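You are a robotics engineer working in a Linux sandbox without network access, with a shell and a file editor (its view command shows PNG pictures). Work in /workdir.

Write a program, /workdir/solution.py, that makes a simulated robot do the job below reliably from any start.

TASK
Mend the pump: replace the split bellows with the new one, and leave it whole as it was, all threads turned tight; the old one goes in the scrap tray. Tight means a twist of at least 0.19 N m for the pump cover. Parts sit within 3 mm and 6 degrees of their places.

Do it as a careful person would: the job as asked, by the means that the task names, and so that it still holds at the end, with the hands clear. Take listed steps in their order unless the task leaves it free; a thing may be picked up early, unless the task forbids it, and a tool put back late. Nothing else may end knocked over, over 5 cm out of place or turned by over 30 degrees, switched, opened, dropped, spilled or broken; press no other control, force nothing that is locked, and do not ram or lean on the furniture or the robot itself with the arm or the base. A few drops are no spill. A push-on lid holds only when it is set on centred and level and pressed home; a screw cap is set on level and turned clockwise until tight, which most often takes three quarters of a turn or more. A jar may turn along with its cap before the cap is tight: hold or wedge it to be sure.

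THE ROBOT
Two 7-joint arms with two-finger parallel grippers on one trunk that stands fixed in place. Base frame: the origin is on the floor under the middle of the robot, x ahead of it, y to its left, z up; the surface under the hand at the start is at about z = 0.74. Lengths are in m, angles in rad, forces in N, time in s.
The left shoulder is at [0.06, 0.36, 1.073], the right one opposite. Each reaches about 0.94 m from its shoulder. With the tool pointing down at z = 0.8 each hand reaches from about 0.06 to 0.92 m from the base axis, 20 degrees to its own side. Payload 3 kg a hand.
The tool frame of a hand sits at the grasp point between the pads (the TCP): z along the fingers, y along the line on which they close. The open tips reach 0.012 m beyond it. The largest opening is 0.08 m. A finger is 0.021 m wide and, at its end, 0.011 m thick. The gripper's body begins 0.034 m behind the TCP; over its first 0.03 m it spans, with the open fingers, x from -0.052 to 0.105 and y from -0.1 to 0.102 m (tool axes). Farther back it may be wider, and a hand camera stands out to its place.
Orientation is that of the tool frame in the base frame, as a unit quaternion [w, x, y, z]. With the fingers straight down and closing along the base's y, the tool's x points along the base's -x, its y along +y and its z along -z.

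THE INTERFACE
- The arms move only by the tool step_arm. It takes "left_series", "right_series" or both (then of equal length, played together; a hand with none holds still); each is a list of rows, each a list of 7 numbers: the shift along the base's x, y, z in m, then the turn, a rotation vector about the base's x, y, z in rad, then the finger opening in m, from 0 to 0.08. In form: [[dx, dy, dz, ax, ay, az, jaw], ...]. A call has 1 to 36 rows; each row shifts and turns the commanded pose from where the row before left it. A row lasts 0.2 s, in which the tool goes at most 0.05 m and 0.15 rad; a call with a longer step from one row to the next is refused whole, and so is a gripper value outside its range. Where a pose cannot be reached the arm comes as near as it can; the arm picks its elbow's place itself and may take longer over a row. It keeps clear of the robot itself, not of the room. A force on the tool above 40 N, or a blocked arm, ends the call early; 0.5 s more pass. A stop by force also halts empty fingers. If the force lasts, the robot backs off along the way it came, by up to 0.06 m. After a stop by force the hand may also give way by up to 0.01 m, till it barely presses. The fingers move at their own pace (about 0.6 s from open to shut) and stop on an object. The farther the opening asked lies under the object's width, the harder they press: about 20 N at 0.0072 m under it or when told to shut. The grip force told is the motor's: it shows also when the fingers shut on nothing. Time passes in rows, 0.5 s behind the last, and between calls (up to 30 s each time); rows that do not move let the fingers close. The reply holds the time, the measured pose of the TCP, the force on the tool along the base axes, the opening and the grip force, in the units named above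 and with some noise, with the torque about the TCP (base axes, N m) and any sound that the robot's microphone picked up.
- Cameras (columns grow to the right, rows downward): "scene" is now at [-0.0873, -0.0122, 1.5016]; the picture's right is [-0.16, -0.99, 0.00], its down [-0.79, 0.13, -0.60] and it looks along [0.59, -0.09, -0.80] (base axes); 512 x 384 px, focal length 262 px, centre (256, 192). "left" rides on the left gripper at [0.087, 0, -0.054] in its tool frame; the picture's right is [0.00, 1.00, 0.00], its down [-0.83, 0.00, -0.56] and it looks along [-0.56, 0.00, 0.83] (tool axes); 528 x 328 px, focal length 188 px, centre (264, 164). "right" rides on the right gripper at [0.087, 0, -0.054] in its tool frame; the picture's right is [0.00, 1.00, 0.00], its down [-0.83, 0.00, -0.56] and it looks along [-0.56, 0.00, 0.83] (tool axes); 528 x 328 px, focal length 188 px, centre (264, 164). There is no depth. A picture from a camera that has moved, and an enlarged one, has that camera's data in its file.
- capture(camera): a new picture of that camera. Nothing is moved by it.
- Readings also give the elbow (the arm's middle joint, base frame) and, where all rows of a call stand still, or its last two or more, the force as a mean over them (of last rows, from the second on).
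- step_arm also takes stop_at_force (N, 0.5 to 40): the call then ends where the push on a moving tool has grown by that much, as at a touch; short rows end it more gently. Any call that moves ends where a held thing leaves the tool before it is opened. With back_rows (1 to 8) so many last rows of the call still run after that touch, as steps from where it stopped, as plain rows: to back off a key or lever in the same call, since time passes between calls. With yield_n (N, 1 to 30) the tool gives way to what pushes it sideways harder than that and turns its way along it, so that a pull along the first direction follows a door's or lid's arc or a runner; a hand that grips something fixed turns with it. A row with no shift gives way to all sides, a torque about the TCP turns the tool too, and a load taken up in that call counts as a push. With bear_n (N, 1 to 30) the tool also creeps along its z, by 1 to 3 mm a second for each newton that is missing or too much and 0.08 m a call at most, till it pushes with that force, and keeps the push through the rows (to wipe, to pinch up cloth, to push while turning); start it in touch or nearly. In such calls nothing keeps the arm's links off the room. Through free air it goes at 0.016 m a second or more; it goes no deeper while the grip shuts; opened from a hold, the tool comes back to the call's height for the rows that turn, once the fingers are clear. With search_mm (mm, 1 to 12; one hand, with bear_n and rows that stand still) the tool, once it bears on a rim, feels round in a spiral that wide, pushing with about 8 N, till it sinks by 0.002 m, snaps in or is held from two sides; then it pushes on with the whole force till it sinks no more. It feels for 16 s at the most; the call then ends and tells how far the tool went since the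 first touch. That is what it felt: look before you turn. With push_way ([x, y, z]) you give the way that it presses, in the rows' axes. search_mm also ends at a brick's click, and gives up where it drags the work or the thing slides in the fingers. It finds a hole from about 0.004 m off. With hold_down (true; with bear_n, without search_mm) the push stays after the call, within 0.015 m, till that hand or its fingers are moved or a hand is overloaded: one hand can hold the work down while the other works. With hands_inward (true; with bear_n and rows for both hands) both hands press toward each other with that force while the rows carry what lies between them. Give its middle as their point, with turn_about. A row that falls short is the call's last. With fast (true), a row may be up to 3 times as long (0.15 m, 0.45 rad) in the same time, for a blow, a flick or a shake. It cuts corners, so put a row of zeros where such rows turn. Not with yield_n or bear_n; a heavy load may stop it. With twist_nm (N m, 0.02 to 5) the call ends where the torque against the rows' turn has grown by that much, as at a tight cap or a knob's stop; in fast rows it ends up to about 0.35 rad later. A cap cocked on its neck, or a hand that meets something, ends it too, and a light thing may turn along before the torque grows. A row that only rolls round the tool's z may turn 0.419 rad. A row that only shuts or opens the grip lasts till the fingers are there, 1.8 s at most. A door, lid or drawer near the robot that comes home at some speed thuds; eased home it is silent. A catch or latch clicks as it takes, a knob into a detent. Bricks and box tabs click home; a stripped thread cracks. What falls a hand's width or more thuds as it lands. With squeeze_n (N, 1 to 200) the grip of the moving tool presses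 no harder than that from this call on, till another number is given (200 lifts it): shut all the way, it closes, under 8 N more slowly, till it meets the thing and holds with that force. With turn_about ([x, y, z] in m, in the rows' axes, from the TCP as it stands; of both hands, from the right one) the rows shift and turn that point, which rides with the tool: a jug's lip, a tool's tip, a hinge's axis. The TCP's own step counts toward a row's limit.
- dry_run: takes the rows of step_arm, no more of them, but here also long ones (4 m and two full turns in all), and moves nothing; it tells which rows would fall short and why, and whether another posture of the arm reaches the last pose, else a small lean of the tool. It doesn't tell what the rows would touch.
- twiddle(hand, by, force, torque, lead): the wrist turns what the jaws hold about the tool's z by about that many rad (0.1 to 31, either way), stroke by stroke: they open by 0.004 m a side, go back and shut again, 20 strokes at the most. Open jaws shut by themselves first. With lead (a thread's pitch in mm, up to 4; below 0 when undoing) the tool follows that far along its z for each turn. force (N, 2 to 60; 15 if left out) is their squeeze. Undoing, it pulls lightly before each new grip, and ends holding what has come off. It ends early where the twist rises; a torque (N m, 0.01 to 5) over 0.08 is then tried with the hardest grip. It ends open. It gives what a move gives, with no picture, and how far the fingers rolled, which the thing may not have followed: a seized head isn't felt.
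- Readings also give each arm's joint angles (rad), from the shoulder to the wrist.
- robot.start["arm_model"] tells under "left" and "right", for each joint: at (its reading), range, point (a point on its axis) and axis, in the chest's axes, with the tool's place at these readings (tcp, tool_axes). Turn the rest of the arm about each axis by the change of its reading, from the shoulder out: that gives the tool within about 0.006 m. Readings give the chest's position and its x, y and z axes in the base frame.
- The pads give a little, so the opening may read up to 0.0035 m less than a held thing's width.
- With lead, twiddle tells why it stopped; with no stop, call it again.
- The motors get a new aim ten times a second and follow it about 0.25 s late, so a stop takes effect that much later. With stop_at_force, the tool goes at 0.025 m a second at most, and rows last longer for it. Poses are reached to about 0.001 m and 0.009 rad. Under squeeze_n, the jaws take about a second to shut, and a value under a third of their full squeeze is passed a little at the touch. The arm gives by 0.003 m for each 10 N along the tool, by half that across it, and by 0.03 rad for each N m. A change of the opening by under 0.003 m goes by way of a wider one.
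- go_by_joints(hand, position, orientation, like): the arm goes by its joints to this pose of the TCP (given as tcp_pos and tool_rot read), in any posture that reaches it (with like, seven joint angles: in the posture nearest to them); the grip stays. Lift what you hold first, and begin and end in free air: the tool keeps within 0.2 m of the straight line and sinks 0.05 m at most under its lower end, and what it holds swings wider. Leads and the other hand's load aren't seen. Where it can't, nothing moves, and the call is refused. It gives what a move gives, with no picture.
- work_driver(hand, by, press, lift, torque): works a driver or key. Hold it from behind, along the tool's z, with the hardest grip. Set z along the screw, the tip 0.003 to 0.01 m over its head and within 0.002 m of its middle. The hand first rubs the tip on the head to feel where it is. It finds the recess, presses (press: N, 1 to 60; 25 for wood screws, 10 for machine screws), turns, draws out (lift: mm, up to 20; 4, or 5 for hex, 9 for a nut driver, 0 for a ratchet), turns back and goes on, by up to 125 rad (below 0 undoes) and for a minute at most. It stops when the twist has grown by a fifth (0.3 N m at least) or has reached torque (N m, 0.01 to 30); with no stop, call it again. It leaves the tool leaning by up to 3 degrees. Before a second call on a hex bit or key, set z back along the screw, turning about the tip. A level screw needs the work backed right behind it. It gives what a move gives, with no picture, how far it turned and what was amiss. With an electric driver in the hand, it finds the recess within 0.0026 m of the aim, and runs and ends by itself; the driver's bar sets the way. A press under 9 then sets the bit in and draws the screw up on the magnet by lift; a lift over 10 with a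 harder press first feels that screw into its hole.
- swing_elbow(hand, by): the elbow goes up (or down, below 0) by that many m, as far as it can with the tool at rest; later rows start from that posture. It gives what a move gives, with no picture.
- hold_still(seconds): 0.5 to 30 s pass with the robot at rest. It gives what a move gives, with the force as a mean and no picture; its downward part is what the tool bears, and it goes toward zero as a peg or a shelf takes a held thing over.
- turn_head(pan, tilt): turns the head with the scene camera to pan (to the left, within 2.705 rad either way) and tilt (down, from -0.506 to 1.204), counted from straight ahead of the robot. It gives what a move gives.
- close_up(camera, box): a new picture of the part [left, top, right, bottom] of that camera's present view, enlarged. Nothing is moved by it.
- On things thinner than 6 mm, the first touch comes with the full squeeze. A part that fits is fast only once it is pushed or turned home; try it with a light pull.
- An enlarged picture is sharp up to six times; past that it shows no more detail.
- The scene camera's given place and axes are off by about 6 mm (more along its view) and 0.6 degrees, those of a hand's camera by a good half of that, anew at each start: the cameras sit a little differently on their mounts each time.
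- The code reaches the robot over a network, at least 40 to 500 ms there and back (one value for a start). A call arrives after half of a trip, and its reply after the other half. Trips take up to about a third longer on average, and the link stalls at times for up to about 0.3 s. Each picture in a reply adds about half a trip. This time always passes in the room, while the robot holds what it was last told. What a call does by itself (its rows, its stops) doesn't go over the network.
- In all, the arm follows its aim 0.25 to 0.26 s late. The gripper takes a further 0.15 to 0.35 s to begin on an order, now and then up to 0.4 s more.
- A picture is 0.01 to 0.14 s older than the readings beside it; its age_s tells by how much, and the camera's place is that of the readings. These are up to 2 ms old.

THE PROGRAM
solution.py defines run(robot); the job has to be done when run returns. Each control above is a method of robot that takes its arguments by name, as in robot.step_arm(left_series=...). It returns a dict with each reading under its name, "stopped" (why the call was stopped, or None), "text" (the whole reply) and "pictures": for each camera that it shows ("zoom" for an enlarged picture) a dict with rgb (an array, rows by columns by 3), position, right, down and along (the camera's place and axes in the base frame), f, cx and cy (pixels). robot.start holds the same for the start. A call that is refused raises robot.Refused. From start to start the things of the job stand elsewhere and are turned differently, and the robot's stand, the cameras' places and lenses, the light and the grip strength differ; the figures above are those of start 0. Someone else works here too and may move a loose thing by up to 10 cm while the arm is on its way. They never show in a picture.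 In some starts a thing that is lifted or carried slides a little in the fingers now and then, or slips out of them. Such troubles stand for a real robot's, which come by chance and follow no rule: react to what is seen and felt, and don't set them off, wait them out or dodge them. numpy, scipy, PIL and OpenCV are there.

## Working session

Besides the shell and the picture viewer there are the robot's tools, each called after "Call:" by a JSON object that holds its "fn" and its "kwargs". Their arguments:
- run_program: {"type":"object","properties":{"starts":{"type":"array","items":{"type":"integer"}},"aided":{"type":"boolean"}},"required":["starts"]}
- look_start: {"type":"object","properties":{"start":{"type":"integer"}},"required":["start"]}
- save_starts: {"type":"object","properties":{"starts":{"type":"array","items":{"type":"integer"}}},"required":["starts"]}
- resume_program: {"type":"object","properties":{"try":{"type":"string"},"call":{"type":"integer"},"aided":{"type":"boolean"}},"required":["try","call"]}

Start 0 reads:
clock: 0.0
left_tcp_pos: [0.6484, 0.0177, 1.0133]
left_tool_rot: [0.0, 0.0, 1.0, 0.0]
left_force: [-0.2, 0.1, -0.6]
left_wrist_torque: [-0.02, -0.02, 0.0]
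left_opening: 0.0805
left_grip_force: 0.2
left_joint angles: [0.459, 0.457, 0.082, 1.585, -0.04, 1.101, 0.552]
left_elbow: [0.2486, 0.2595, 1.3179]
right_tcp_pos: [0.5668, -0.4082, 1.0653]
right_tool_rot: [0.0, 0.0, 1.0, 0.0]
right_force: [0.1, -0.5, 0.5]
right_wrist_torque: [0.01, 0.03, -0.02]
right_opening: 0.08
right_grip_force: 0.0
right_joint angles: [-0.117, -0.108, 0.021, 2.21, 0.002, 1.038, -0.098]
right_elbow: [0.1087, -0.3629, 1.3969]
chest position: [0.0001, 0.0001, 1.073]
chest axes: [[1.0, 0.0004, 0.0], [-0.0004, 1.0, 0.0], [0.0, 0.0, 1.0]]
head pan, tilt: [-0.159, 0.925]
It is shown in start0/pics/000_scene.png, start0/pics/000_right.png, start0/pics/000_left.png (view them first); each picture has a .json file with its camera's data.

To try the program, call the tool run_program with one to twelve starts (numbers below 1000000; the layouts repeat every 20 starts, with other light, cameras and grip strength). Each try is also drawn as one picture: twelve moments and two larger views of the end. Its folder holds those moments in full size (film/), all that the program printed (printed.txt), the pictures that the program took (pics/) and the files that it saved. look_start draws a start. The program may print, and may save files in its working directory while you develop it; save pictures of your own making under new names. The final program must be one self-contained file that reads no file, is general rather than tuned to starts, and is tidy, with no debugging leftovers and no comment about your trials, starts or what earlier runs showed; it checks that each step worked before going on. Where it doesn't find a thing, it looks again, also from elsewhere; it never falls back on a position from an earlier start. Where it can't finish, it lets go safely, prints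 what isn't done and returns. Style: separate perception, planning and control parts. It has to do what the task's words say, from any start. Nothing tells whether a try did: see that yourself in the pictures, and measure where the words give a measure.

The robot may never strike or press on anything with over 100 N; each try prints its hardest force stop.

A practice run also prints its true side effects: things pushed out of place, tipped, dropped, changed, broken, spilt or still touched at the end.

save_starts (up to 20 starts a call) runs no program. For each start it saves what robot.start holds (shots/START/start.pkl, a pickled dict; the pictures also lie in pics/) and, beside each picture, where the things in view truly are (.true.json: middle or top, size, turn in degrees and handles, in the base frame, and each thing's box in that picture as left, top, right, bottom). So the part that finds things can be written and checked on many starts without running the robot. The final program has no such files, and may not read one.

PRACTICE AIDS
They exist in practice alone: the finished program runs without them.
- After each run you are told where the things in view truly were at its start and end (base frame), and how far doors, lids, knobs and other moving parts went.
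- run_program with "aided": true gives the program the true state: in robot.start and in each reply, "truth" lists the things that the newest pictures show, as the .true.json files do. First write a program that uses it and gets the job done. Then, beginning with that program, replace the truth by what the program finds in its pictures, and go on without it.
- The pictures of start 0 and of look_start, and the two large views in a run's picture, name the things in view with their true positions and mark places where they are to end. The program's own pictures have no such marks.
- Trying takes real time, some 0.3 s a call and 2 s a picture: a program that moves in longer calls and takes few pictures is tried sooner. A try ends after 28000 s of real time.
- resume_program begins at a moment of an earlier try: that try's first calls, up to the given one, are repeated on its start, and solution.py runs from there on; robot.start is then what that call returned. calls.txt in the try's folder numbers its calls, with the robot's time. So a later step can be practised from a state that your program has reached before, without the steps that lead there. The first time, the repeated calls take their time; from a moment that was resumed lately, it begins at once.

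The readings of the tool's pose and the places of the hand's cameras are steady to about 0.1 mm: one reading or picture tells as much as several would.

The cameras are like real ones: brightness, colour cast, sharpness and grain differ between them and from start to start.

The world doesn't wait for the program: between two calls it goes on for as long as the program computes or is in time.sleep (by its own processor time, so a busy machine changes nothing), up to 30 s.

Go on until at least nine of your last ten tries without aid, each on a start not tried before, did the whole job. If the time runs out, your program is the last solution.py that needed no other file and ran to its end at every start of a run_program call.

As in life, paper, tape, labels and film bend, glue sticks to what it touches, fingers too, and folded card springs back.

```bash
cd /workdir; ls -laR . | head -50; for f in start0/pics/*.json; do echo $f; cat $f; echo; done; nproc; free -g; python3 -c "import numpy, scipy, cv2, PIL; print(numpy.__version__, scipy.__version__, cv2.__version__, PIL.__version__)"
```

```text
.:
total 16
drwxr-xr-x  4 agent agent 4096 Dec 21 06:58 .
drwxr-xr-x 22 root  root  4096 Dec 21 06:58 ..
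drwxr-xr-x  2 agent agent 4096 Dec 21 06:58 pics
drwxr-xr-x  3 agent agent 4096 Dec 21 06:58 start0

./pics:
total 8
drwxr-xr-x 2 agent agent 4096 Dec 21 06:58 .
drwxr-xr-x 4 agent agent 4096 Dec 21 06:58 ..

./start0:
total 12
drwxr-xr-x 3 agent agent 4096 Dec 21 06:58 .
drwxr-xr-x 4 agent agent 4096 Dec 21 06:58 ..
drwxr-xr-x 2 agent agent 4096 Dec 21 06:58 pics

./start0/pics:
total 724
drwxr-xr-x 2 agent agent   4096 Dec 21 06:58 .
drwxr-xr-x 3 agent agent   4096 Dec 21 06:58 ..
-rw-r--r-- 1 agent agent    197 Jan  1  1970 000_left.json
-rw-r--r-- 1 agent agent 208596 Jan  1  1970 000_left.png
-rw-r--r-- 1 agent agent    197 Jan  1  1970 000_right.json
-rw-r--r-- 1 agent agent 234680 Jan  1  1970 000_right.png
-rw-r--r-- 1 agent agent    200 Jan  1  1970 000_scene.json
-rw-r--r-- 1 agent agent 274244 Jan  1  1970 000_scene.png
start0/pics/000_left.json
{"position": [0.5611, 0.0171, 1.0666], "right": [-0.0011, 1.0, -0.0024], "down": [0.8268, 0.0022, 0.5624], "along": [0.5624, -0.0015, -0.8268], "f": 188.5, "cx": 264.0, "cy": 164.0, "age_s": 0.103}
start0/pics/000_right.json
{"position": [0.4807, -0.4074, 1.1199], "right": [-0.0013, 1.0, -0.0025], "down": [0.8269, 0.0024, 0.5624], "along": [0.5624, -0.0014, -0.8269], "f": 188.5, "cx": 264.0, "cy": 164.0, "age_s": 0.11}
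start0/pics/000_scene.json
{"position": [-0.0873, -0.0122, 1.5016], "right": [-0.157, -0.9876, 0.0], "down": [-0.7884, 0.1253, -0.6022], "along": [0.5947, -0.0945, -0.7983], "f": 262.3, "cx": 256.0, "cy": 192.0, "age_s": 0.121}
2
               total        used        free      shared  buff/cache   available
Mem:               3           0           3           0           0           3
Swap:              0           0           0
2.3.5 1.16.1 4.12.0 12.3.0
```

View /workdir/start0/pics/000_scene.png

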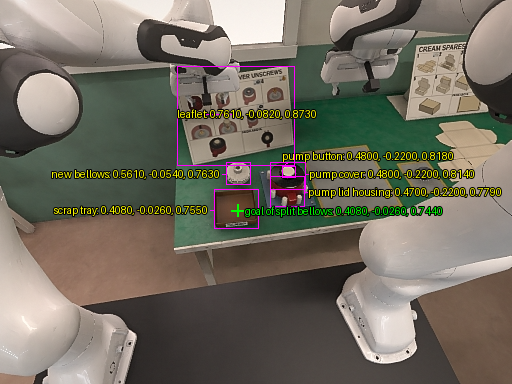

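View /workdir/start0/pics/000_right.png

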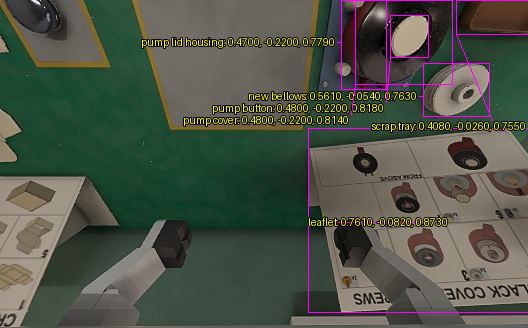

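View /workdir/start0/pics/000_left.png

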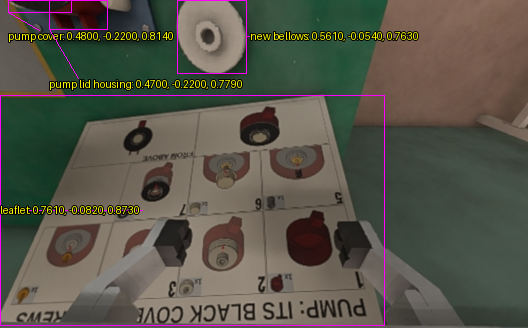

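Call:
{"fn": "save_starts", "kwargs": {"starts": [0,1,2,3,4,5,6,7,8,9,10,11,12,13,14,15,16,17,18,19]}}

```text
shots/0: start.pkl, pics/000_scene.true.json, pics/000_right.true.json, pics/000_left.true.json
shots/1: start.pkl, pics/000_scene.true.json, pics/000_right.true.json, pics/000_left.true.json
shots/2: start.pkl, pics/000_scene.true.json, pics/000_right.true.json, pics/000_left.true.json
shots/3: start.pkl, pics/000_scene.true.json, pics/000_right.true.json, pics/000_left.true.json
shots/4: start.pkl, pics/000_scene.true.json, pics/000_right.true.json, pics/000_left.true.json
shots/5: start.pkl, pics/000_scene.true.json, pics/000_right.true.json, pics/000_left.true.json
shots/6: start.pkl, pics/000_scene.true.json, pics/000_right.true.json, pics/000_left.true.json
shots/7: start.pkl, pics/000_scene.true.json, pics/000_right.true.json, pics/000_left.true.json
shots/8: start.pkl, pics/000_scene.true.json, pics/000_right.true.json, pics/000_left.true.json
shots/9: start.pkl, pics/000_scene.true.json, pics/000_right.true.json, pics/000_left.true.json
shots/10: start.pkl, pics/000_scene.true.json, pics/000_right.true.json, pics/000_left.true.json
shots/11: start.pkl, pics/000_scene.true.json, pics/000_right.true.json, pics/000_left.true.json
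shots/12: start.pkl, pics/000_scene.true.json, pics/000_right.true.json, pics/000_left.true.json
shots/13: start.pkl, pics/000_scene.true.json, pics/000_right.true.json, pics/000_left.true.json
shots/14: start.pkl, pics/000_scene.true.json, pics/000_right.true.json, pics/000_left.true.json
shots/15: start.pkl, pics/000_scene.true.json, pics/000_right.true.json, pics/000_left.true.json
shots/16: start.pkl, pics/000_scene.true.json, pics/000_right.true.json, pics/000_left.true.json
shots/17: start.pkl, pics/000_scene.true.json, pics/000_right.true.json, pics/000_left.true.json
shots/18: start.pkl, pics/000_scene.true.json, pics/000_right.true.json, pics/000_left.true.json
shots/19: start.pkl, pics/000_scene.true.json, pics/000_right.true.json, pics/000_left.true.json
```

```bash
cd /workdir; ls -R shots/0; cat shots/0/pics/000_scene.true.json; echo; python3 -c "
import pickle
s=pickle.load(open('shots/0/start.pkl','rb'))
for k,v in s.items():
    if k=='pictures':
        for c,p in v.items(): print(c,{kk:(vv.shape if hasattr(vv,'shape') and kk=='rgb' else vv) for kk,vv in p.items()})
    else: print(k,':',v)
"
```

```text
shots/0:
pics
start.pkl

shots/0/pics:
000_left.json
000_left.png
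000_left.true.json
000_right.json
000_right.png
000_right.true.json
000_scene.json
000_scene.png
000_scene.true.json
{"time_s": 0.0, "things": [{"name": "new bellows", "centre": [0.561, -0.054, 0.763], "size": [0.088, 0.088, 0.046], "yaw": -6.0, "tilt": 0, "foot_top_z": [0.74, 0.786], "box": [226, 162, 250, 184]}, {"name": "pump button", "centre": [0.48, -0.22, 0.818], "size": [0.052, 0.051, 0.024], "yaw": -90.0, "tilt": 0, "foot_top_z": [0.806, 0.83], "box": [282, 166, 295, 177]}, {"name": "pump cover", "centre": [0.48, -0.22, 0.814], "size": [0.12, 0.12, 0.026], "yaw": -90.0, "tilt": 0, "foot_top_z": [0.801, 0.827], "box": [270, 162, 305, 189]}, {"name": "scrap tray", "top": [0.408, -0.026, 0.744], "size": [0.134, 0.124], "yaw": -92.0}, {"name": "leaflet", "centre": [0.761, -0.082, 0.873], "size": [0.42, 0.193, 0.265], "yaw": -83.0, "tilt": 0, "foot_top_z": [0.74, 1.005], "box": [177, 66, 294, 165]}, {"name": "scrap tray", "centre": [0.408, -0.026, 0.755], "size": [0.14, 0.13, 0.03], "yaw": -92.0, "tilt": 0, "foot_top_z": [0.74, 0.77], "box": [214, 189, 258, 228]}, {"name": "pump lid housing", "centre": [0.47, -0.22, 0.779], "size": [0.12, 0.168, 0.058], "yaw": -90.0, "tilt": 0, "foot_top_z": [0.75, 0.808], "box": [270, 176, 304, 206]}]}
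stopped : None
text : clock: 0.0
left_tcp_pos: [0.6484, 0.0177, 1.0133]
left_tool_rot: [0.0, 0.0, 1.0, 0.0]
left_force: [-0.2, 0.1, -0.6]
left_wrist_torque: [-0.02, -0.02, 0.0]
left_opening: 0.0805
left_grip_force: 0.2
left_joint angles: [0.459, 0.457, 0.082, 1.585, -0.04, 1.101, 0.552]
left_elbow: [0.2486, 0.2595, 1.3179]
right_tcp_pos: [0.5668, -0.4082, 1.0653]
right_tool_rot: [0.0, 0.0, 1.0, 0.0]
right_force: [0.1, -0.5, 0.5]
right_wrist_torque: [0.01, 0.03, -0.02]
right_opening: 0.08
right_grip_force: 0.0
right_joint angles: [-0.117, -0.108, 0.021, 2.21, 0.002, 1.038, -0.098]
right_elbow: [0.1087, -0.3629, 1.3969]
chest position: [0.0001, 0.0001, 1.073]
chest axes: [[1.0, 0.0004, 0.0], [-0.0004, 1.0, 0.0], [0.0, 0.0, 1.0]]
head pan, tilt: [-0.159, 0.925]
clock : 0.0
left_tcp_pos : [0.6484, 0.0177, 1.0133]
left_tool_rot : [0.0, 0.0, 1.0, 0.0]
left_force : [-0.2, 0.1, -0.6]
left_wrist_torque : [-0.02, -0.02, 0.0]
left_opening : 0.0805
left_grip_force : 0.2
left_joint angles : [0.459, 0.457, 0.082, 1.585, -0.04, 1.101, 0.552]
left_elbow : [0.2486, 0.2595, 1.3179]
right_tcp_pos : [0.5668, -0.4082, 1.0653]
right_tool_rot : [0.0, 0.0, 1.0, 0.0]
right_force : [0.1, -0.5, 0.5]
right_wrist_torque : [0.01, 0.03, -0.02]
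right_opening : 0.08
right_grip_force : 0.0
right_joint angles : [-0.117, -0.108, 0.021, 2.21, 0.002, 1.038, -0.098]
right_elbow : [0.1087, -0.3629, 1.3969]
chest position : [0.0001, 0.0001, 1.073]
chest axes : [[1.0, 0.0004, 0.0], [-0.0004, 1.0, 0.0], [0.0, 0.0, 1.0]]
head pan, tilt : [-0.159, 0.925]
scene {'position': array([-0.0873, -0.0122,  1.5016]), 'right': array([-0.157 , -0.9876,  0.    ]), 'down': array([-0.7884,  0.1253, -0.6022]), 'along': array([ 0.5947, -0.0945, -0.7983]), 'f': 262.3, 'cx': 256.0, 'cy': 192.0, 'age_s': 0.121, 'rgb': (384, 512, 3)}
right {'position': array([ 0.4807, -0.4074,  1.1199]), 'right': array([-0.0013,  1.    , -0.0025]), 'down': array([0.8269, 0.0024, 0.5624]), 'along': array([ 0.5624, -0.0014, -0.8269]), 'f': 188.5, 'cx': 264.0, 'cy': 164.0, 'age_s': 0.11, 'rgb': (328, 528, 3)}
left {'position': array([0.5611, 0.0171, 1.0666]), 'right': array([-0.0011,  1.    , -0.0024]), 'down': array([0.8268, 0.0022, 0.5624]), 'along': array([ 0.5624, -0.0015, -0.8268]), 'f': 188.5, 'cx': 264.0, 'cy': 164.0, 'age_s': 0.103, 'rgb': (328, 528, 3)}
arm_model : {'left': {'at': [0.45885, 0.45675, 0.08221, 1.58458, -0.04067, 1.10165, 0.55152], 'range': [[-2.86234, 2.86234], [-1.72788, 1.72788], [-2.86234, 2.86234], [0.10472, 3.03687], [-2.86234, 2.86234], [-0.57596, 3.12414], [-3.64774, 2.07694]], 'point': [[0.06, 0.36, 0.0], [0.06, 0.36, 0.0], [0.185, 0.2983, 0.2836], [0.2481, 0.2595, 0.2473], [0.5734, 0.0635, 0.1473], [0.5734, 0.0635, 0.1473], [0.6484, 0.0174, 0.0403]], 'axis': [[0.0, 0.0, -1.0], [0.4429, 0.8966, 0.0], [-0.3954, 0.1954, -0.8975], [0.5075, 0.8609, -0.0362], [-0.76, 0.4671, 0.452], [0.5236, 0.852, 0.0], [-0.0001, 0.0001, 1.0]], 'slides': [False, False, False, False, False, False, False], 'tcp': [0.6485, 0.0174, -0.0597], 'tool_axes': [[-1.0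, -0.0004, -0.0001], [-0.0004, 1.0, -0.0001], [0.0001, -0.0001, -1.0]]}, 'right': {'at': [-0.11641, -0.10751, 0.02094, 2.20994, 0.00262, 1.03899, -0.09721], 'range': [[-2.86234, 2.86234], [-1.72788, 1.72788], [-2.86234, 2.86234], [0.10472, 3.03687], [-2.86234, 2.86234], [-0.57596, 3.12414], [-3.64774, 2.07694]], 'point': [[0.06, -0.36, 0.0], [0.06, -0.36, 0.0], [0.0263, -0.3561, 0.3142], [0.108, -0.3639, 0.323], [0.4791, -0.3997, 0.1994], [0.4791, -0.3997, 0.1994], [0.5667, -0.4082, 0.0924]], 'axis': [[0.0, 0.0, 1.0], [0.1162, 0.9932, 0.0], [-0.1065, 0.0125, 0.9942], [0.0954, 0.9954, -0.0023], [0.8579, -0.0834, -0.507], [0.0967, 0.9953, -0.0001], [0.0001, -0.0001, -1.0]], 'slides': [False, False, False, False, False, False, False], 'tcp': [0.5667, -0.4082, -0.0076], 'tool_axes': [[-1.0, -0.0004, -0.0001], [-0.0004, 1.0, -0.0001], [0.0001, -0.0001, -1.0]]}}
```

```bash
cd /workdir; python3 -c "
import pickle, json, numpy as np
from PIL import Image
W=Image.new('RGB',(512*4,384*5))
for i in range(20):
    s=pickle.load(open(f'shots/{i}/start.pkl','rb'))
    W.paste(Image.fromarray(s['pictures']['scene']['rgb']),((i%4)*512,(i//4)*384))
    t=json.load(open(f'shots/{i}/pics/000_scene.true.json'))
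    print(i, s['left_tcp_pos'], s['right_tcp_pos'], s['pictures']['scene']['position'], s['pictures']['scene']['f'])
W.save('all_scene.png')
"
```

```text
0 [0.6484, 0.0177, 1.0133] [0.5668, -0.4082, 1.0653] [-0.0873 -0.0122  1.5016] 262.3
1 [0.6021, 0.2434, 1.0521] [0.6218, -0.1656, 1.0324] [-0.0823  0.0091  1.5077] 254.4
2 [0.5899, 0.2714, 1.0922] [0.6168, -0.2873, 1.0416] [-0.0854  0.0079  1.5032] 257.8
3 [0.5943, 0.2985, 1.01] [0.568, -0.2007, 0.9997] [-0.081   0.0103  1.5098] 265.1
4 [0.6231, 0.2296, 1.0899] [0.4809, -0.2125, 1.0287] [-8.0800e-02 -3.0000e-04  1.5092e+00] 202.5
5 [0.5503, 0.1925, 1.0343] [0.5044, -0.3041, 0.9986] [-0.0808  0.0027  1.5093] 214.5
6 [0.4718, 0.2649, 1.0033] [0.6036, -0.2403, 1.0437] [-0.0826  0.0112  1.5077] 236.3
7 [0.6023, 0.123, 1.0311] [0.5922, -0.3722, 1.0909] [-0.0891 -0.0121  1.4993] 225.2
8 [0.5881, 0.2372, 1.0168] [0.4609, -0.2424, 1.0302] [-0.0847  0.0022  1.5036] 222.3
9 [0.509, 0.2401, 1.031] [0.6541, -0.1503, 1.0457] [-0.0828  0.0134  1.5078] 216.8
10 [0.5523, 0.2501, 1.0042] [0.5309, -0.194, 1.0454] [-0.0814  0.0101  1.5093] 248.9
11 [0.603, 0.2761, 1.0264] [0.4873, -0.2193, 1.0929] [-0.0864 -0.0027  1.5015] 201.6
12 [0.6243, 0.24, 1.0307] [0.5067, -0.2251, 1.0212] [-0.0858 -0.0079  1.5027] 235.4
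13 [0.4493, 0.2991, 1.0976] [0.5258, -0.1293, 1.0247] [-0.0814  0.0179  1.5115] 194.4
14 [0.5887, 0.1288, 1.0687] [0.6039, -0.2527, 1.0124] [-0.0859 -0.0093  1.5028] 249.7
15 [0.4791, 0.0744, 1.0386] [0.5216, -0.4147, 1.0942] [-0.0814 -0.0117  1.5095] 247.9
16 [0.5283, 0.246, 1.0179] [0.5758, -0.2372, 1.0603] [-0.0816  0.0026  1.508 ] 239.6
17 [0.5751, 0.0323, 1.0221] [0.4038, -0.418, 1.0744] [-0.0913 -0.0196  1.4986] 226.8
18 [0.4962, 0.2618, 1.0855] [0.5735, -0.2632, 1.0911] [-0.0799  0.0136  1.5125] 209.2
19 [0.535, 0.035, 1.0355] [0.3858, -0.3536, 1.0688] [-0.085  -0.0047  1.5034] 236.5
```

View /workdir/all_scene.png

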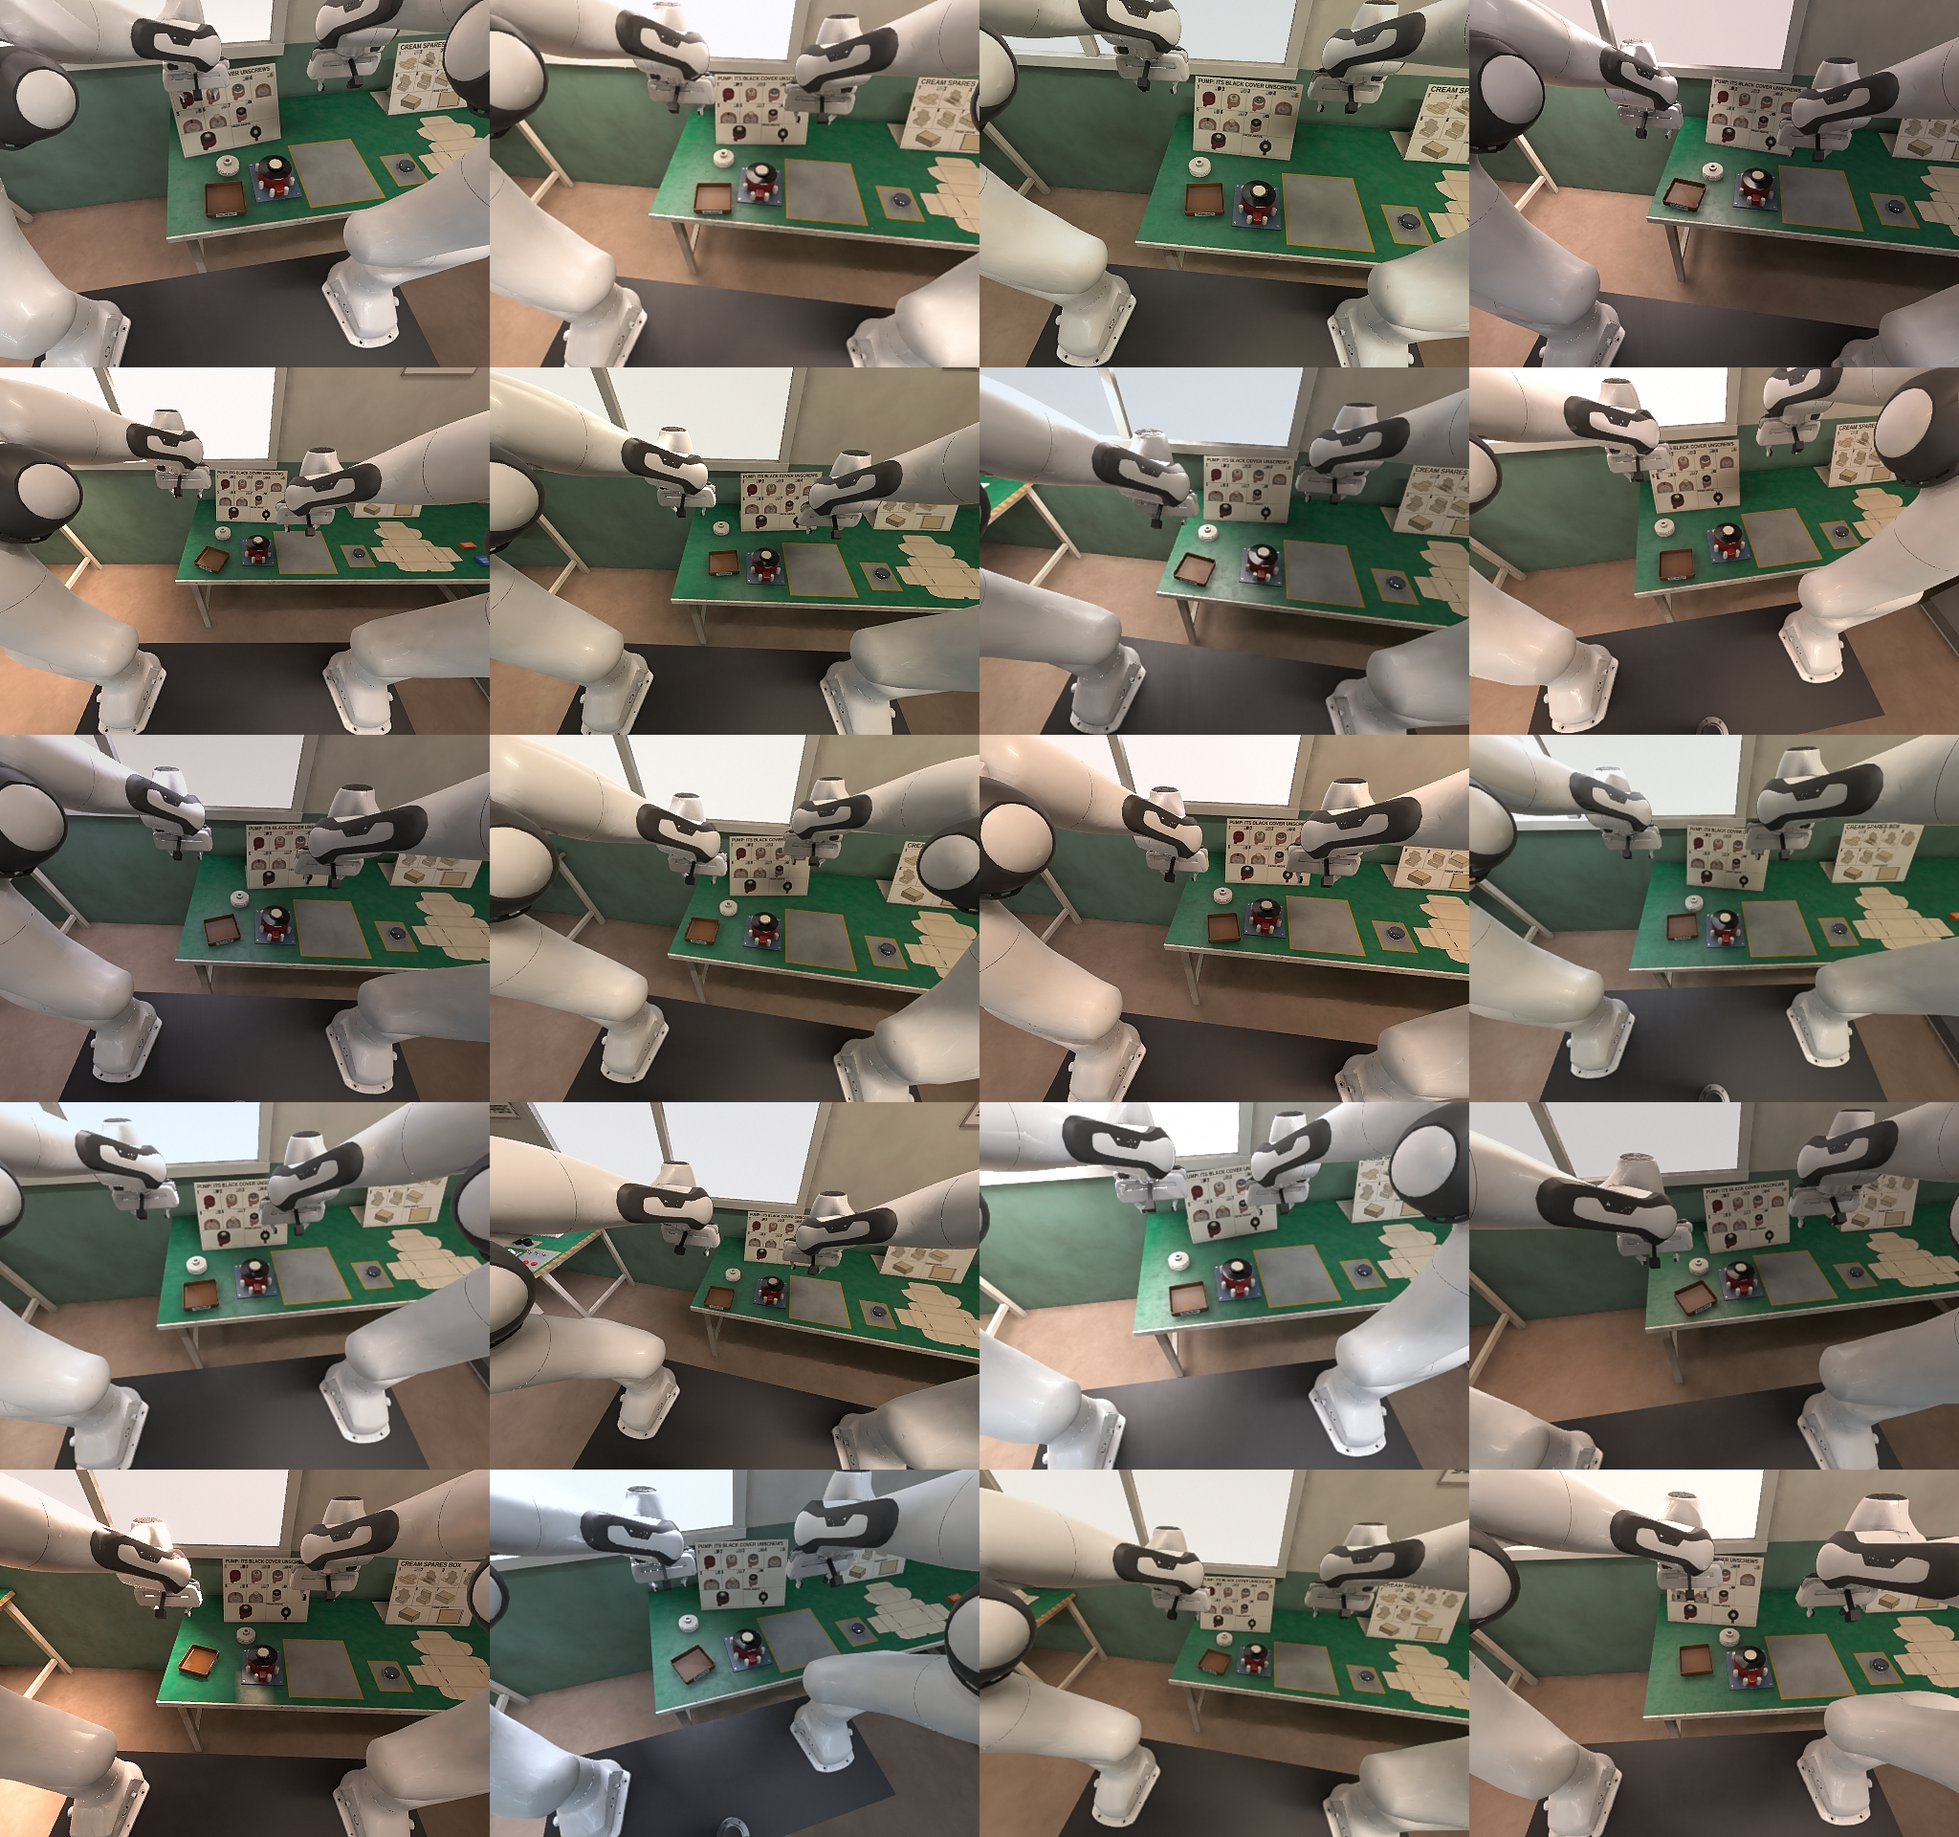

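```bash
cd /workdir; python3 -c "
import json
for i in range(20):
    print('---',i)
    seen={}
    for c in ['scene','left','right']:
        t=json.load(open(f'shots/{i}/pics/000_{c}.true.json'))
        for th in t['things']:
            if 'centre' in th: seen[th['name']]=th
    for n in sorted(seen):
        th=seen[n]; print('  ',n,th['centre'],th['size'],th['yaw'],th['foot_top_z'])
"
```

```text
--- 0
   leaflet [0.761, -0.082, 0.873] [0.42, 0.193, 0.265] -83.0 [0.74, 1.005]
   new bellows [0.561, -0.054, 0.763] [0.088, 0.088, 0.046] -6.0 [0.74, 0.786]
   pump button [0.48, -0.22, 0.818] [0.052, 0.051, 0.024] -90.0 [0.806, 0.83]
   pump cover [0.48, -0.22, 0.814] [0.12, 0.12, 0.026] -90.0 [0.801, 0.827]
   pump lid housing [0.47, -0.22, 0.779] [0.12, 0.168, 0.058] -90.0 [0.75, 0.808]
   scrap tray [0.408, -0.026, 0.755] [0.14, 0.13, 0.03] -92.0 [0.74, 0.77]
--- 1
   leaflet [0.926, -0.002, 0.873] [0.42, 0.193, 0.265] -84.0 [0.74, 1.005]
   new bellows [0.704, 0.146, 0.763] [0.088, 0.088, 0.046] -143.0 [0.74, 0.786]
   pump button [0.58, -0.02, 0.818] [0.052, 0.051, 0.024] -90.0 [0.806, 0.83]
   pump cover [0.58, -0.02, 0.814] [0.12, 0.12, 0.026] -90.0 [0.801, 0.827]
   pump lid housing [0.57, -0.02, 0.779] [0.12, 0.168, 0.058] -90.0 [0.75, 0.808]
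   scrap tray [0.484, 0.154, 0.755] [0.14, 0.13, 0.03] -84.0 [0.74, 0.77]
--- 2
   leaflet [0.774, -0.003, 0.873] [0.42, 0.193, 0.265] -93.0 [0.74, 1.005]
   new bellows [0.584, 0.165, 0.763] [0.088, 0.088, 0.046] 28.0 [0.74, 0.786]
   pump button [0.43, -0.07, 0.818] [0.052, 0.051, 0.024] -90.0 [0.806, 0.83]
   pump cover [0.43, -0.07, 0.814] [0.12, 0.12, 0.026] -90.0 [0.801, 0.827]
   pump lid housing [0.42, -0.07, 0.779] [0.12, 0.168, 0.058] -90.0 [0.75, 0.808]
   scrap tray [0.427, 0.122, 0.755] [0.14, 0.13, 0.03] -82.0 [0.74, 0.77]
--- 3
   new bellows [0.702, 0.114, 0.763] [0.088, 0.088, 0.046] 7.0 [0.74, 0.786]
   pump button [0.63, -0.07, 0.818] [0.052, 0.051, 0.024] -90.0 [0.806, 0.83]
   pump cover [0.63, -0.07, 0.814] [0.12, 0.12, 0.026] -90.0 [0.801, 0.827]
   pump lid housing [0.62, -0.07, 0.779] [0.12, 0.168, 0.058] -90.0 [0.75, 0.808]
   scrap tray [0.56, 0.207, 0.755] [0.14, 0.13, 0.03] -98.0 [0.74, 0.77]
--- 4
   new bellows [0.763, 0.124, 0.763] [0.088, 0.088, 0.046] 122.0 [0.74, 0.786]
   pump button [0.63, -0.07, 0.818] [0.052, 0.051, 0.024] -90.0 [0.806, 0.83]
   pump cover [0.63, -0.07, 0.814] [0.12, 0.12, 0.026] -90.0 [0.801, 0.827]
   pump lid housing [0.62, -0.07, 0.779] [0.12, 0.168, 0.058] -90.0 [0.75, 0.808]
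   scrap tray [0.564, 0.165, 0.755] [0.14, 0.13, 0.03] -114.0 [0.74, 0.77]
--- 5
   leaflet [0.884, -0.209, 0.873] [0.42, 0.193, 0.265] -85.0 [0.74, 1.005]
   new bellows [0.781, 0.104, 0.763] [0.088, 0.088, 0.046] 33.0 [0.74, 0.786]
   pump button [0.53, -0.12, 0.818] [0.052, 0.051, 0.024] -90.0 [0.806, 0.83]
   pump cover [0.53, -0.12, 0.814] [0.12, 0.12, 0.026] -90.0 [0.801, 0.827]
   pump lid housing [0.52, -0.12, 0.779] [0.12, 0.168, 0.058] -90.0 [0.75, 0.808]
   scrap tray [0.537, 0.073, 0.755] [0.14, 0.13, 0.03] -83.0 [0.74, 0.77]
   spare stopper [0.5, -0.65, 0.755] [0.057, 0.057, 0.03] 90.0 [0.74, 0.77]
--- 6
   leaflet [0.894, 0.025, 0.873] [0.42, 0.193, 0.265] -86.0 [0.74, 1.005]
   new bellows [0.68, 0.187, 0.763] [0.088, 0.088, 0.046] 58.0 [0.74, 0.786]
   pump button [0.53, -0.07, 0.818] [0.052, 0.051, 0.024] -90.0 [0.806, 0.83]
   pump cover [0.53, -0.07, 0.814] [0.12, 0.12, 0.026] -90.0 [0.801, 0.827]
   pump lid housing [0.52, -0.07, 0.779] [0.12, 0.168, 0.058] -90.0 [0.75, 0.808]
   scrap tray [0.462, 0.201, 0.755] [0.14, 0.13, 0.03] -102.0 [0.74, 0.77]
--- 7
   leaflet [0.806, -0.072, 0.873] [0.42, 0.193, 0.265] -91.0 [0.74, 1.005]
   new bellows [0.603, 0.102, 0.763] [0.088, 0.088, 0.046] -53.0 [0.74, 0.786]
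   pump button [0.48, -0.17, 0.818] [0.052, 0.051, 0.024] -90.0 [0.806, 0.83]
   pump cover [0.48, -0.17, 0.814] [0.12, 0.12, 0.026] -90.0 [0.801, 0.827]
   pump lid housing [0.47, -0.17, 0.779] [0.12, 0.168, 0.058] -90.0 [0.75, 0.808]
   scrap tray [0.394, 0.06, 0.755] [0.14, 0.13, 0.03] -92.0 [0.74, 0.77]
--- 8
   leaflet [0.824, -0.194, 0.873] [0.42, 0.193, 0.265] -84.0 [0.74, 1.005]
   new bellows [0.622, 0.04, 0.763] [0.088, 0.088, 0.046] 38.0 [0.74, 0.786]
   pump button [0.48, -0.12, 0.818] [0.052, 0.051, 0.024] -90.0 [0.806, 0.83]
   pump cover [0.48, -0.12, 0.814] [0.12, 0.12, 0.026] -90.0 [0.801, 0.827]
   pump lid housing [0.47, -0.12, 0.779] [0.12, 0.168, 0.058] -90.0 [0.75, 0.808]
   scrap tray [0.437, 0.109, 0.755] [0.14, 0.13, 0.03] -72.0 [0.74, 0.77]
--- 9
   leaflet [0.876, -0.017, 0.873] [0.42, 0.193, 0.265] -81.0 [0.74, 1.005]
   new bellows [0.644, 0.166, 0.763] [0.088, 0.088, 0.046] 109.0 [0.74, 0.786]
   pump button [0.53, -0.02, 0.818] [0.052, 0.051, 0.024] -90.0 [0.806, 0.83]
   pump cover [0.53, -0.02, 0.814] [0.12, 0.12, 0.026] -90.0 [0.801, 0.827]
   pump lid housing [0.52, -0.02, 0.779] [0.12, 0.168, 0.058] -90.0 [0.75, 0.808]
   scrap tray [0.482, 0.26, 0.755] [0.14, 0.13, 0.03] -90.0 [0.74, 0.77]
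--- 10
   new bellows [0.745, 0.129, 0.763] [0.088, 0.088, 0.046] 73.0 [0.74, 0.786]
   pump button [0.63, -0.07, 0.818] [0.052, 0.051, 0.024] -90.0 [0.806, 0.83]
   pump cover [0.63, -0.07, 0.814] [0.12, 0.12, 0.026] -90.0 [0.801, 0.827]
   pump lid housing [0.62, -0.07, 0.779] [0.12, 0.168, 0.058] -90.0 [0.75, 0.808]
   scrap tray [0.547, 0.102, 0.755] [0.14, 0.13, 0.03] -168.0 [0.74, 0.77]
--- 11
   leaflet [0.794, -0.103, 0.873] [0.42, 0.193, 0.265] -99.0 [0.74, 1.005]
   new bellows [0.582, 0.073, 0.763] [0.088, 0.088, 0.046] 86.0 [0.74, 0.786]
   pump button [0.43, -0.07, 0.818] [0.052, 0.051, 0.024] -90.0 [0.806, 0.83]
   pump cover [0.43, -0.07, 0.814] [0.12, 0.12, 0.026] -90.0 [0.801, 0.827]
   pump lid housing [0.42, -0.07, 0.779] [0.12, 0.168, 0.058] -90.0 [0.75, 0.808]
   scrap tray [0.441, 0.125, 0.755] [0.14, 0.13, 0.03] -84.0 [0.74, 0.77]
--- 12
   leaflet [0.831, -0.102, 0.873] [0.42, 0.193, 0.265] -90.0 [0.74, 1.005]
   new bellows [0.628, 0.131, 0.763] [0.088, 0.088, 0.046] -11.0 [0.74, 0.786]
   pump button [0.53, -0.12, 0.818] [0.052, 0.051, 0.024] -90.0 [0.806, 0.83]
   pump cover [0.53, -0.12, 0.814] [0.12, 0.12, 0.026] -90.0 [0.801, 0.827]
   pump lid housing [0.52, -0.12, 0.779] [0.12, 0.168, 0.058] -90.0 [0.75, 0.808]
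   scrap tray [0.46, 0.112, 0.755] [0.14, 0.13, 0.03] -87.0 [0.74, 0.77]
--- 13
   new bellows [0.711, 0.213, 0.763] [0.088, 0.088, 0.046] -61.0 [0.74, 0.786]
   pump button [0.63, -0.02, 0.818] [0.052, 0.051, 0.024] -90.0 [0.806, 0.83]
   pump cover [0.63, -0.02, 0.814] [0.12, 0.12, 0.026] -90.0 [0.801, 0.827]
   pump lid housing [0.62, -0.02, 0.779] [0.12, 0.168, 0.058] -90.0 [0.75, 0.808]
   scrap tray [0.523, 0.243, 0.755] [0.14, 0.13, 0.03] -89.0 [0.74, 0.77]
--- 14
   leaflet [0.896, -0.147, 0.873] [0.42, 0.193, 0.265] -83.0 [0.74, 1.005]
   new bellows [0.658, 0.114, 0.763] [0.088, 0.088, 0.046] -164.0 [0.74, 0.786]
   pump button [0.53, -0.12, 0.818] [0.052, 0.051, 0.024] -90.0 [0.806, 0.83]
   pump cover [0.53, -0.12, 0.814] [0.12, 0.12, 0.026] -90.0 [0.801, 0.827]
   pump lid housing [0.52, -0.12, 0.779] [0.12, 0.168, 0.058] -90.0 [0.75, 0.808]
   scrap tray [0.454, 0.079, 0.755] [0.14, 0.13, 0.03] -85.0 [0.74, 0.77]
--- 15
   new bellows [0.741, -0.051, 0.763] [0.088, 0.088, 0.046] 12.0 [0.74, 0.786]
   pump button [0.63, -0.22, 0.818] [0.052, 0.051, 0.024] -90.0 [0.806, 0.83]
   pump cover [0.63, -0.22, 0.814] [0.12, 0.12, 0.026] -90.0 [0.801, 0.827]
   pump lid housing [0.62, -0.22, 0.779] [0.12, 0.168, 0.058] -90.0 [0.75, 0.808]
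   scrap tray [0.555, -0.02, 0.755] [0.14, 0.13, 0.03] -66.0 [0.74, 0.77]
--- 16
   leaflet [0.908, -0.091, 0.873] [0.42, 0.193, 0.265] -88.0 [0.74, 1.005]
   new bellows [0.698, 0.002, 0.763] [0.088, 0.088, 0.046] -79.0 [0.74, 0.786]
   pump button [0.53, -0.07, 0.818] [0.052, 0.051, 0.024] -90.0 [0.806, 0.83]
   pump cover [0.53, -0.07, 0.814] [0.12, 0.12, 0.026] -90.0 [0.801, 0.827]
   pump lid housing [0.52, -0.07, 0.779] [0.12, 0.168, 0.058] -90.0 [0.75, 0.808]
   scrap tray [0.537, 0.195, 0.755] [0.14, 0.13, 0.03] -16.0 [0.74, 0.77]
--- 17
   leaflet [0.776, -0.298, 0.873] [0.42, 0.193, 0.265] -101.0 [0.74, 1.005]
   new bellows [0.636, 0.001, 0.763] [0.088, 0.088, 0.046] -112.0 [0.74, 0.786]
   pump button [0.43, -0.22, 0.818] [0.052, 0.051, 0.024] -90.0 [0.806, 0.83]
   pump cover [0.43, -0.22, 0.814] [0.12, 0.12, 0.026] -90.0 [0.801, 0.827]
   pump lid housing [0.42, -0.22, 0.779] [0.12, 0.168, 0.058] -90.0 [0.75, 0.808]
   scrap tray [0.407, 0.017, 0.755] [0.14, 0.13, 0.03] -67.0 [0.74, 0.77]
--- 18
   new bellows [0.757, 0.158, 0.763] [0.088, 0.088, 0.046] 36.0 [0.74, 0.786]
   pump button [0.63, -0.02, 0.818] [0.052, 0.051, 0.024] -90.0 [0.806, 0.83]
   pump cover [0.63, -0.02, 0.814] [0.12, 0.12, 0.026] -90.0 [0.801, 0.827]
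   pump lid housing [0.62, -0.02, 0.779] [0.12, 0.168, 0.058] -90.0 [0.75, 0.808]
   scrap tray [0.58, 0.178, 0.755] [0.14, 0.13, 0.03] -103.0 [0.74, 0.77]
   spare stopper [0.6, -0.55, 0.755] [0.057, 0.057, 0.03] 90.0 [0.74, 0.77]
--- 19
   leaflet [0.784, -0.049, 0.873] [0.42, 0.193, 0.265] -99.0 [0.74, 1.005]
   new bellows [0.589, -0.109, 0.763] [0.088, 0.088, 0.046] -94.0 [0.74, 0.786]
   pump button [0.43, -0.17, 0.818] [0.052, 0.051, 0.024] -90.0 [0.806, 0.83]
   pump cover [0.43, -0.17, 0.814] [0.12, 0.12, 0.026] -90.0 [0.801, 0.827]
   pump lid housing [0.42, -0.17, 0.779] [0.12, 0.168, 0.058] -90.0 [0.75, 0.808]
   scrap tray [0.474, 0.042, 0.755] [0.14, 0.13, 0.03] -176.0 [0.74, 0.77]
```

```bash
mkdir -p /workdir/dev; cd /workdir; cat > dev/lib.py <<'EOF'
import numpy as np, cv2, time, json, pickle
from scipy.spatial.transform import Rotation as Rot
from PIL import Image

def q2R(q): return Rot.from_quat([q[1],q[2],q[3],q[0]]).as_matrix()
def R2q(R):
    q=Rot.from_matrix(R).as_quat(); return [q[3],q[0],q[1],q[2]]
DOWN=np.diag([-1.,1,-1])
def Rz(a): return Rot.from_rotvec([0,0,a]).as_matrix()
def Ry(a): return Rot.from_rotvec([0,a,0]).as_matrix()
def Rx(a): return Rot.from_rotvec([a,0,0]).as_matrix()
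def proj(p,P):
    d=np.asarray(P,float)-p['position']
    z=d@p['along']
    return np.stack([p['cx']+p['f']*(d@p['right'])/z, p['cy']+p['f']*(d@p['down'])/z],-1)

class Bot:
    def __init__(s,robot):
        s.r=robot; s.last=dict(robot.start); s.jaw={h:min(0.08,robot.start[h+'_opening']) for h in('left','right')}; s.n=0
    def upd(s,o,quiet=False):
        s.last.update({k:v for k,v in o.items()})
        return o
    def pos(s,h): return np.array(s.last[h+'_tcp_pos'])
    def rot(s,h): return q2R(s.last[h+'_tool_rot'])
    def show(s,h,tag=''):
        o=s.last
        print(tag,'t',o['clock'],'pos',o[h+'_tcp_pos'],'rv',np.round(Rot.from_matrix(s.rot(h)@DOWN.T).as_rotvec(),3),'F',o[h+'_force'],'T',o[h+'_wrist_torque'],'open',o[h+'_opening'],'grip',o[h+'_grip_force'],'q',o[h+'_joint angles'],'stopped',o.get('stopped'))
        extra=[l for l in o['text'].split('\n') if not l.startswith(('left_','right_','clock','chest','head pan'))]
        if extra: print('    ',' | '.join(extra))
    def rows(s,h,rows,**kw):
        s.jaw[h]=rows[-1][6]
        return s.upd(s.r.step_arm(**{h+'_series':[[float(x) for x in r] for r in rows]},**kw))
    def move(s,h,p=None,R=None,jaw=None,step=0.04,ang=0.13,settle=1,**kw):
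        p0=s.pos(h);R0=s.rot(h)
        d=np.zeros(3) if p is None else np.asarray(p)-p0
        rv=np.zeros(3) if R is None else Rot.from_matrix(R@R0.T).as_rotvec()
        j=s.jaw[h] if jaw is None else jaw
        n=max(1,int(np.ceil(max(np.linalg.norm(d)/step,np.linalg.norm(rv)/ang))))
        rows=[list(d/n)+list(rv/n)+[j]]*n+[[0]*6+[j]]*settle
        while rows:
            o=s.rows(h,rows[:36],**kw); rows=rows[36:]
            if o['stopped']: break
        return o
    def grip(s,h,jaw,**kw):
        return s.rows(h,[[0]*6+[jaw]]*2,**kw)
    def save(s,p,name):
        Image.fromarray(p['rgb']).save(name+'.png')
        pickle.dump(p,open(name+'.pkl','wb'))
    def cap(s,cam,name=None):
        o=s.upd(s.r.capture(camera=cam)); p=o['pictures'][cam]
        if name: s.save(p,name)
        return p
    def zoom(s,cam,box,name=None):
        o=s.upd(s.r.close_up(camera=cam,box=[int(round(b)) for b in box])); p=o['pictures']['zoom']
        if name: s.save(p,name)
        return p
    def zoom_at(s,cam,pic,P,rad,name=None):
        c=proj(pic,P); z=(np.asarray(P)-pic['position'])@pic['along']; r=rad*pic['f']/z
        H,W=pic['rgb'].shape[:2]
        return s.zoom(cam,[max(0,c[0]-r),max(0,c[1]-r),min(W,c[0]+r),min(H,c[1]+r)],name)
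    def truth(s,name):
        t=s.last['truth']
        t=t['things'] if isinstance(t,dict) else t
        for th in t:
            if th['name']==name and 'centre' in th: return th
EOF
cat > dev/e1.py <<'EOF'
def run(robot):
    b=Bot(robot)
    print(robot.start.get('truth'))
    p=robot.start['pictures']['scene']
    L=np.array([0.774,-0.003,0.873]); P=np.array([0.43,-0.07,0.80])
    z=b.zoom_at('scene',p,L,0.24,'leaf_scene')
    print({k:(v.shape if k=='rgb' else v) for k,v in z.items()})
    print(b.last['text'])
    b.zoom_at('scene',p,P,0.12,'pump_scene')
    b.zoom_at('scene',p,[0.584,0.165,0.763],0.08,'bel_scene')
    b.zoom_at('scene',p,[0.427,0.122,0.755],0.1,'tray_scene')
    b.move('left',[0.5,0.4,1.1]); b.show('left')
    # look at the leaflet
    b.move('right',[0.55,0.0,1.0],Ry(-0.45)@DOWN); b.show('right')
    p=b.cap('right','leaf_hand')
    b.zoom_at('right',p,L,0.24,'leaf_hand_z')
    for i,(dy,dz) in enumerate([(0.1,0.06),(-0.1,0.06),(0.1,-0.05),(-0.1,-0.05)]):
        b.zoom_at('right',p,L+[-0.04+dz*0.4,dy,dz],0.11,'leaf_q%d'%i)
    b.move('right',[0.43,-0.07,0.92],DOWN); b.show('right')
    p=b.cap('right','pump_hand')
    b.zoom_at('right',p,P,0.1,'pump_hand_z')
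    b.move('right',[0.50,-0.07,0.92],Ry(0.6)@DOWN); b.show('right')
    p=b.cap('right','pump_top')
    b.zoom_at('right',p,P,0.1,'pump_top_z')
EOF
cat dev/lib.py dev/e1.py > solution.py
```

```text
(no output)
```

Call:
{"fn": "run_program", "kwargs": {"starts": [2], "aided": true}}

```text
start 2: the program ran to its end; ended at 13 s after 18 calls; force stops 0; side effects: none; picture: runs/002_start2/film.png
truly, at the start (base frame, m): new bellows middle [0.584, 0.165, 0.763], turned 28.0 degrees; pump button middle [0.43, -0.07, 0.818], turned -90.0 degrees; pump cover middle [0.43, -0.07, 0.814], turned -90.0 degrees; scrap tray top [0.427, 0.122, 0.744], turned -82.0 degrees; leaflet middle [0.774, -0.003, 0.873], turned -93.0 degrees; pump lid housing middle [0.42, -0.07, 0.779], turned -90.0 degrees; scrap tray middle [0.427, 0.122, 0.755], turned -82.0 degrees
truly, at the end (base frame, m): new bellows middle [0.584, 0.165, 0.763], turned 28.0 degrees; pump button middle [0.43, -0.07, 0.818], turned -90.0 degrees; pump cover middle [0.43, -0.07, 0.814], turned -90.0 degrees; scrap tray top [0.427, 0.122, 0.744], turned -82.0 degrees; pump lid housing middle [0.42, -0.07, 0.779], turned -90.0 degrees; scrap tray middle [0.427, 0.122, 0.755], turned -82.0 degrees; leaflet middle [0.774, -0.003, 0.873], turned -93.0 degrees
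[{'name': 'new bellows', 'centre': [0.584, 0.165, 0.763], 'size': [0.088, 0.088, 0.046], 'yaw': 28.0, 'tilt': 0, 'foot_top_z': [0.74, 0.786]}, {'name': 'pump button', 'centre': [0.43, -0.07, 0.818], 'size': [0.052, 0.051, 0.024], 'yaw': -90.0, 'tilt': 0, 'foot_top_z': [0.806, 0.83]}, {'name': 'pump cover', 'centre': [0.43, -0.07, 0.814], 'size': [0.12, 0.12, 0.026], 'yaw': -90.0, 'tilt': 0, 'foot_top_z': [0.801, 0.827]}, {'name': 'scrap tray', 'top': [0.427, 0.122, 0.744], 'size': [0.134, 0.124], 'yaw': -82.0}, {'name': 'leaflet', 'centre': [0.774, -0.003, 0.873], 'size': [0.42, 0.193, 0.265], 'yaw': -93.0, 'tilt': 0, 'foot_top_z': [0.74, 1.005]}, {'name': 'pump lid housing', 'centre': [0.42, -0.07, 0.779], 'size': [0.12, 0.168, 0.058], 'yaw': -90.0, 'tilt': 0, 'foot_top_z': [0.75, 0.808]}, {'name': 'scrap tray', 'centre': [0.427, 0.122, 0.755], 'size': [0.14, 0.13, 0.03], 'yaw': -82.0, 'tilt': 0, 'foot_top_z': [0.74, 0.77]}]
{'position': array([-0.0854,  0.008 ,  1.5032]), 'right': array([ 0.1012, -0.9949,  0.    ]), 'down': array([-0.7813, -0.0795, -0.6191]), 'along': array([ 0.616 ,  0.0627, -0.7853]), 'f': 818.2, 'cx': 178.2, 'cy': 415.7, 'age_s': 0.04, 'rgb': (384, 512, 3)}
3.17 times; it has an f, cx and cy of its own
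 t 3.2 pos [0.4977, 0.3981, 1.1013] rv [ 0.    -0.002  0.002] F [0.7, 0.0, 0.4] T [0.0, 0.01, 0.01] open 0.0799 grip 0.1 q [0.01, -0.353, -0.089, 2.363, -0.033, 1.127, -0.058] stopped None
     left joints allow a turn about the tool's z of: [4.363, -2.269]
 t 5.7 pos [0.5502, -0.0021, 0.9984] rv [ 0.002 -0.448 -0.002] F [0.4, -0.4, -0.3] T [-0.04, -0.01, 0.01] open 0.08 grip 0.1 q [0.421, 0.143, 0.234, 2.192, -0.62, 0.525, 1.145] stopped None
     right joints allow a turn about the tool's z of: [0.873, -4.887]
 t 9.6 pos [0.4284, -0.0711, 0.9211] rv [-0.002 -0.002  0.006] F [-0.2, 0.0, 0.5] T [-0.02, 0.01, 0.0] open 0.08 grip 0.0 q [0.361, 0.012, 0.304, 2.496, -0.01, 0.635, 0.668] stopped None
     right joints allow a turn about the tool's z of: [1.396, -4.189]
 t 12.3 pos [0.5032, -0.0674, 0.9199] rv [-0.004  0.599 -0.002] F [-0.1, -0.4, 0.1] T [0.01, 0.02, -0.01] open 0.08 grip 0.1 q [0.262, 0.459, 0.253, 1.831, 0.171, 1.398, 0.445] stopped None
     right joints allow a turn about the tool's z of: [1.745, -4.887]
```

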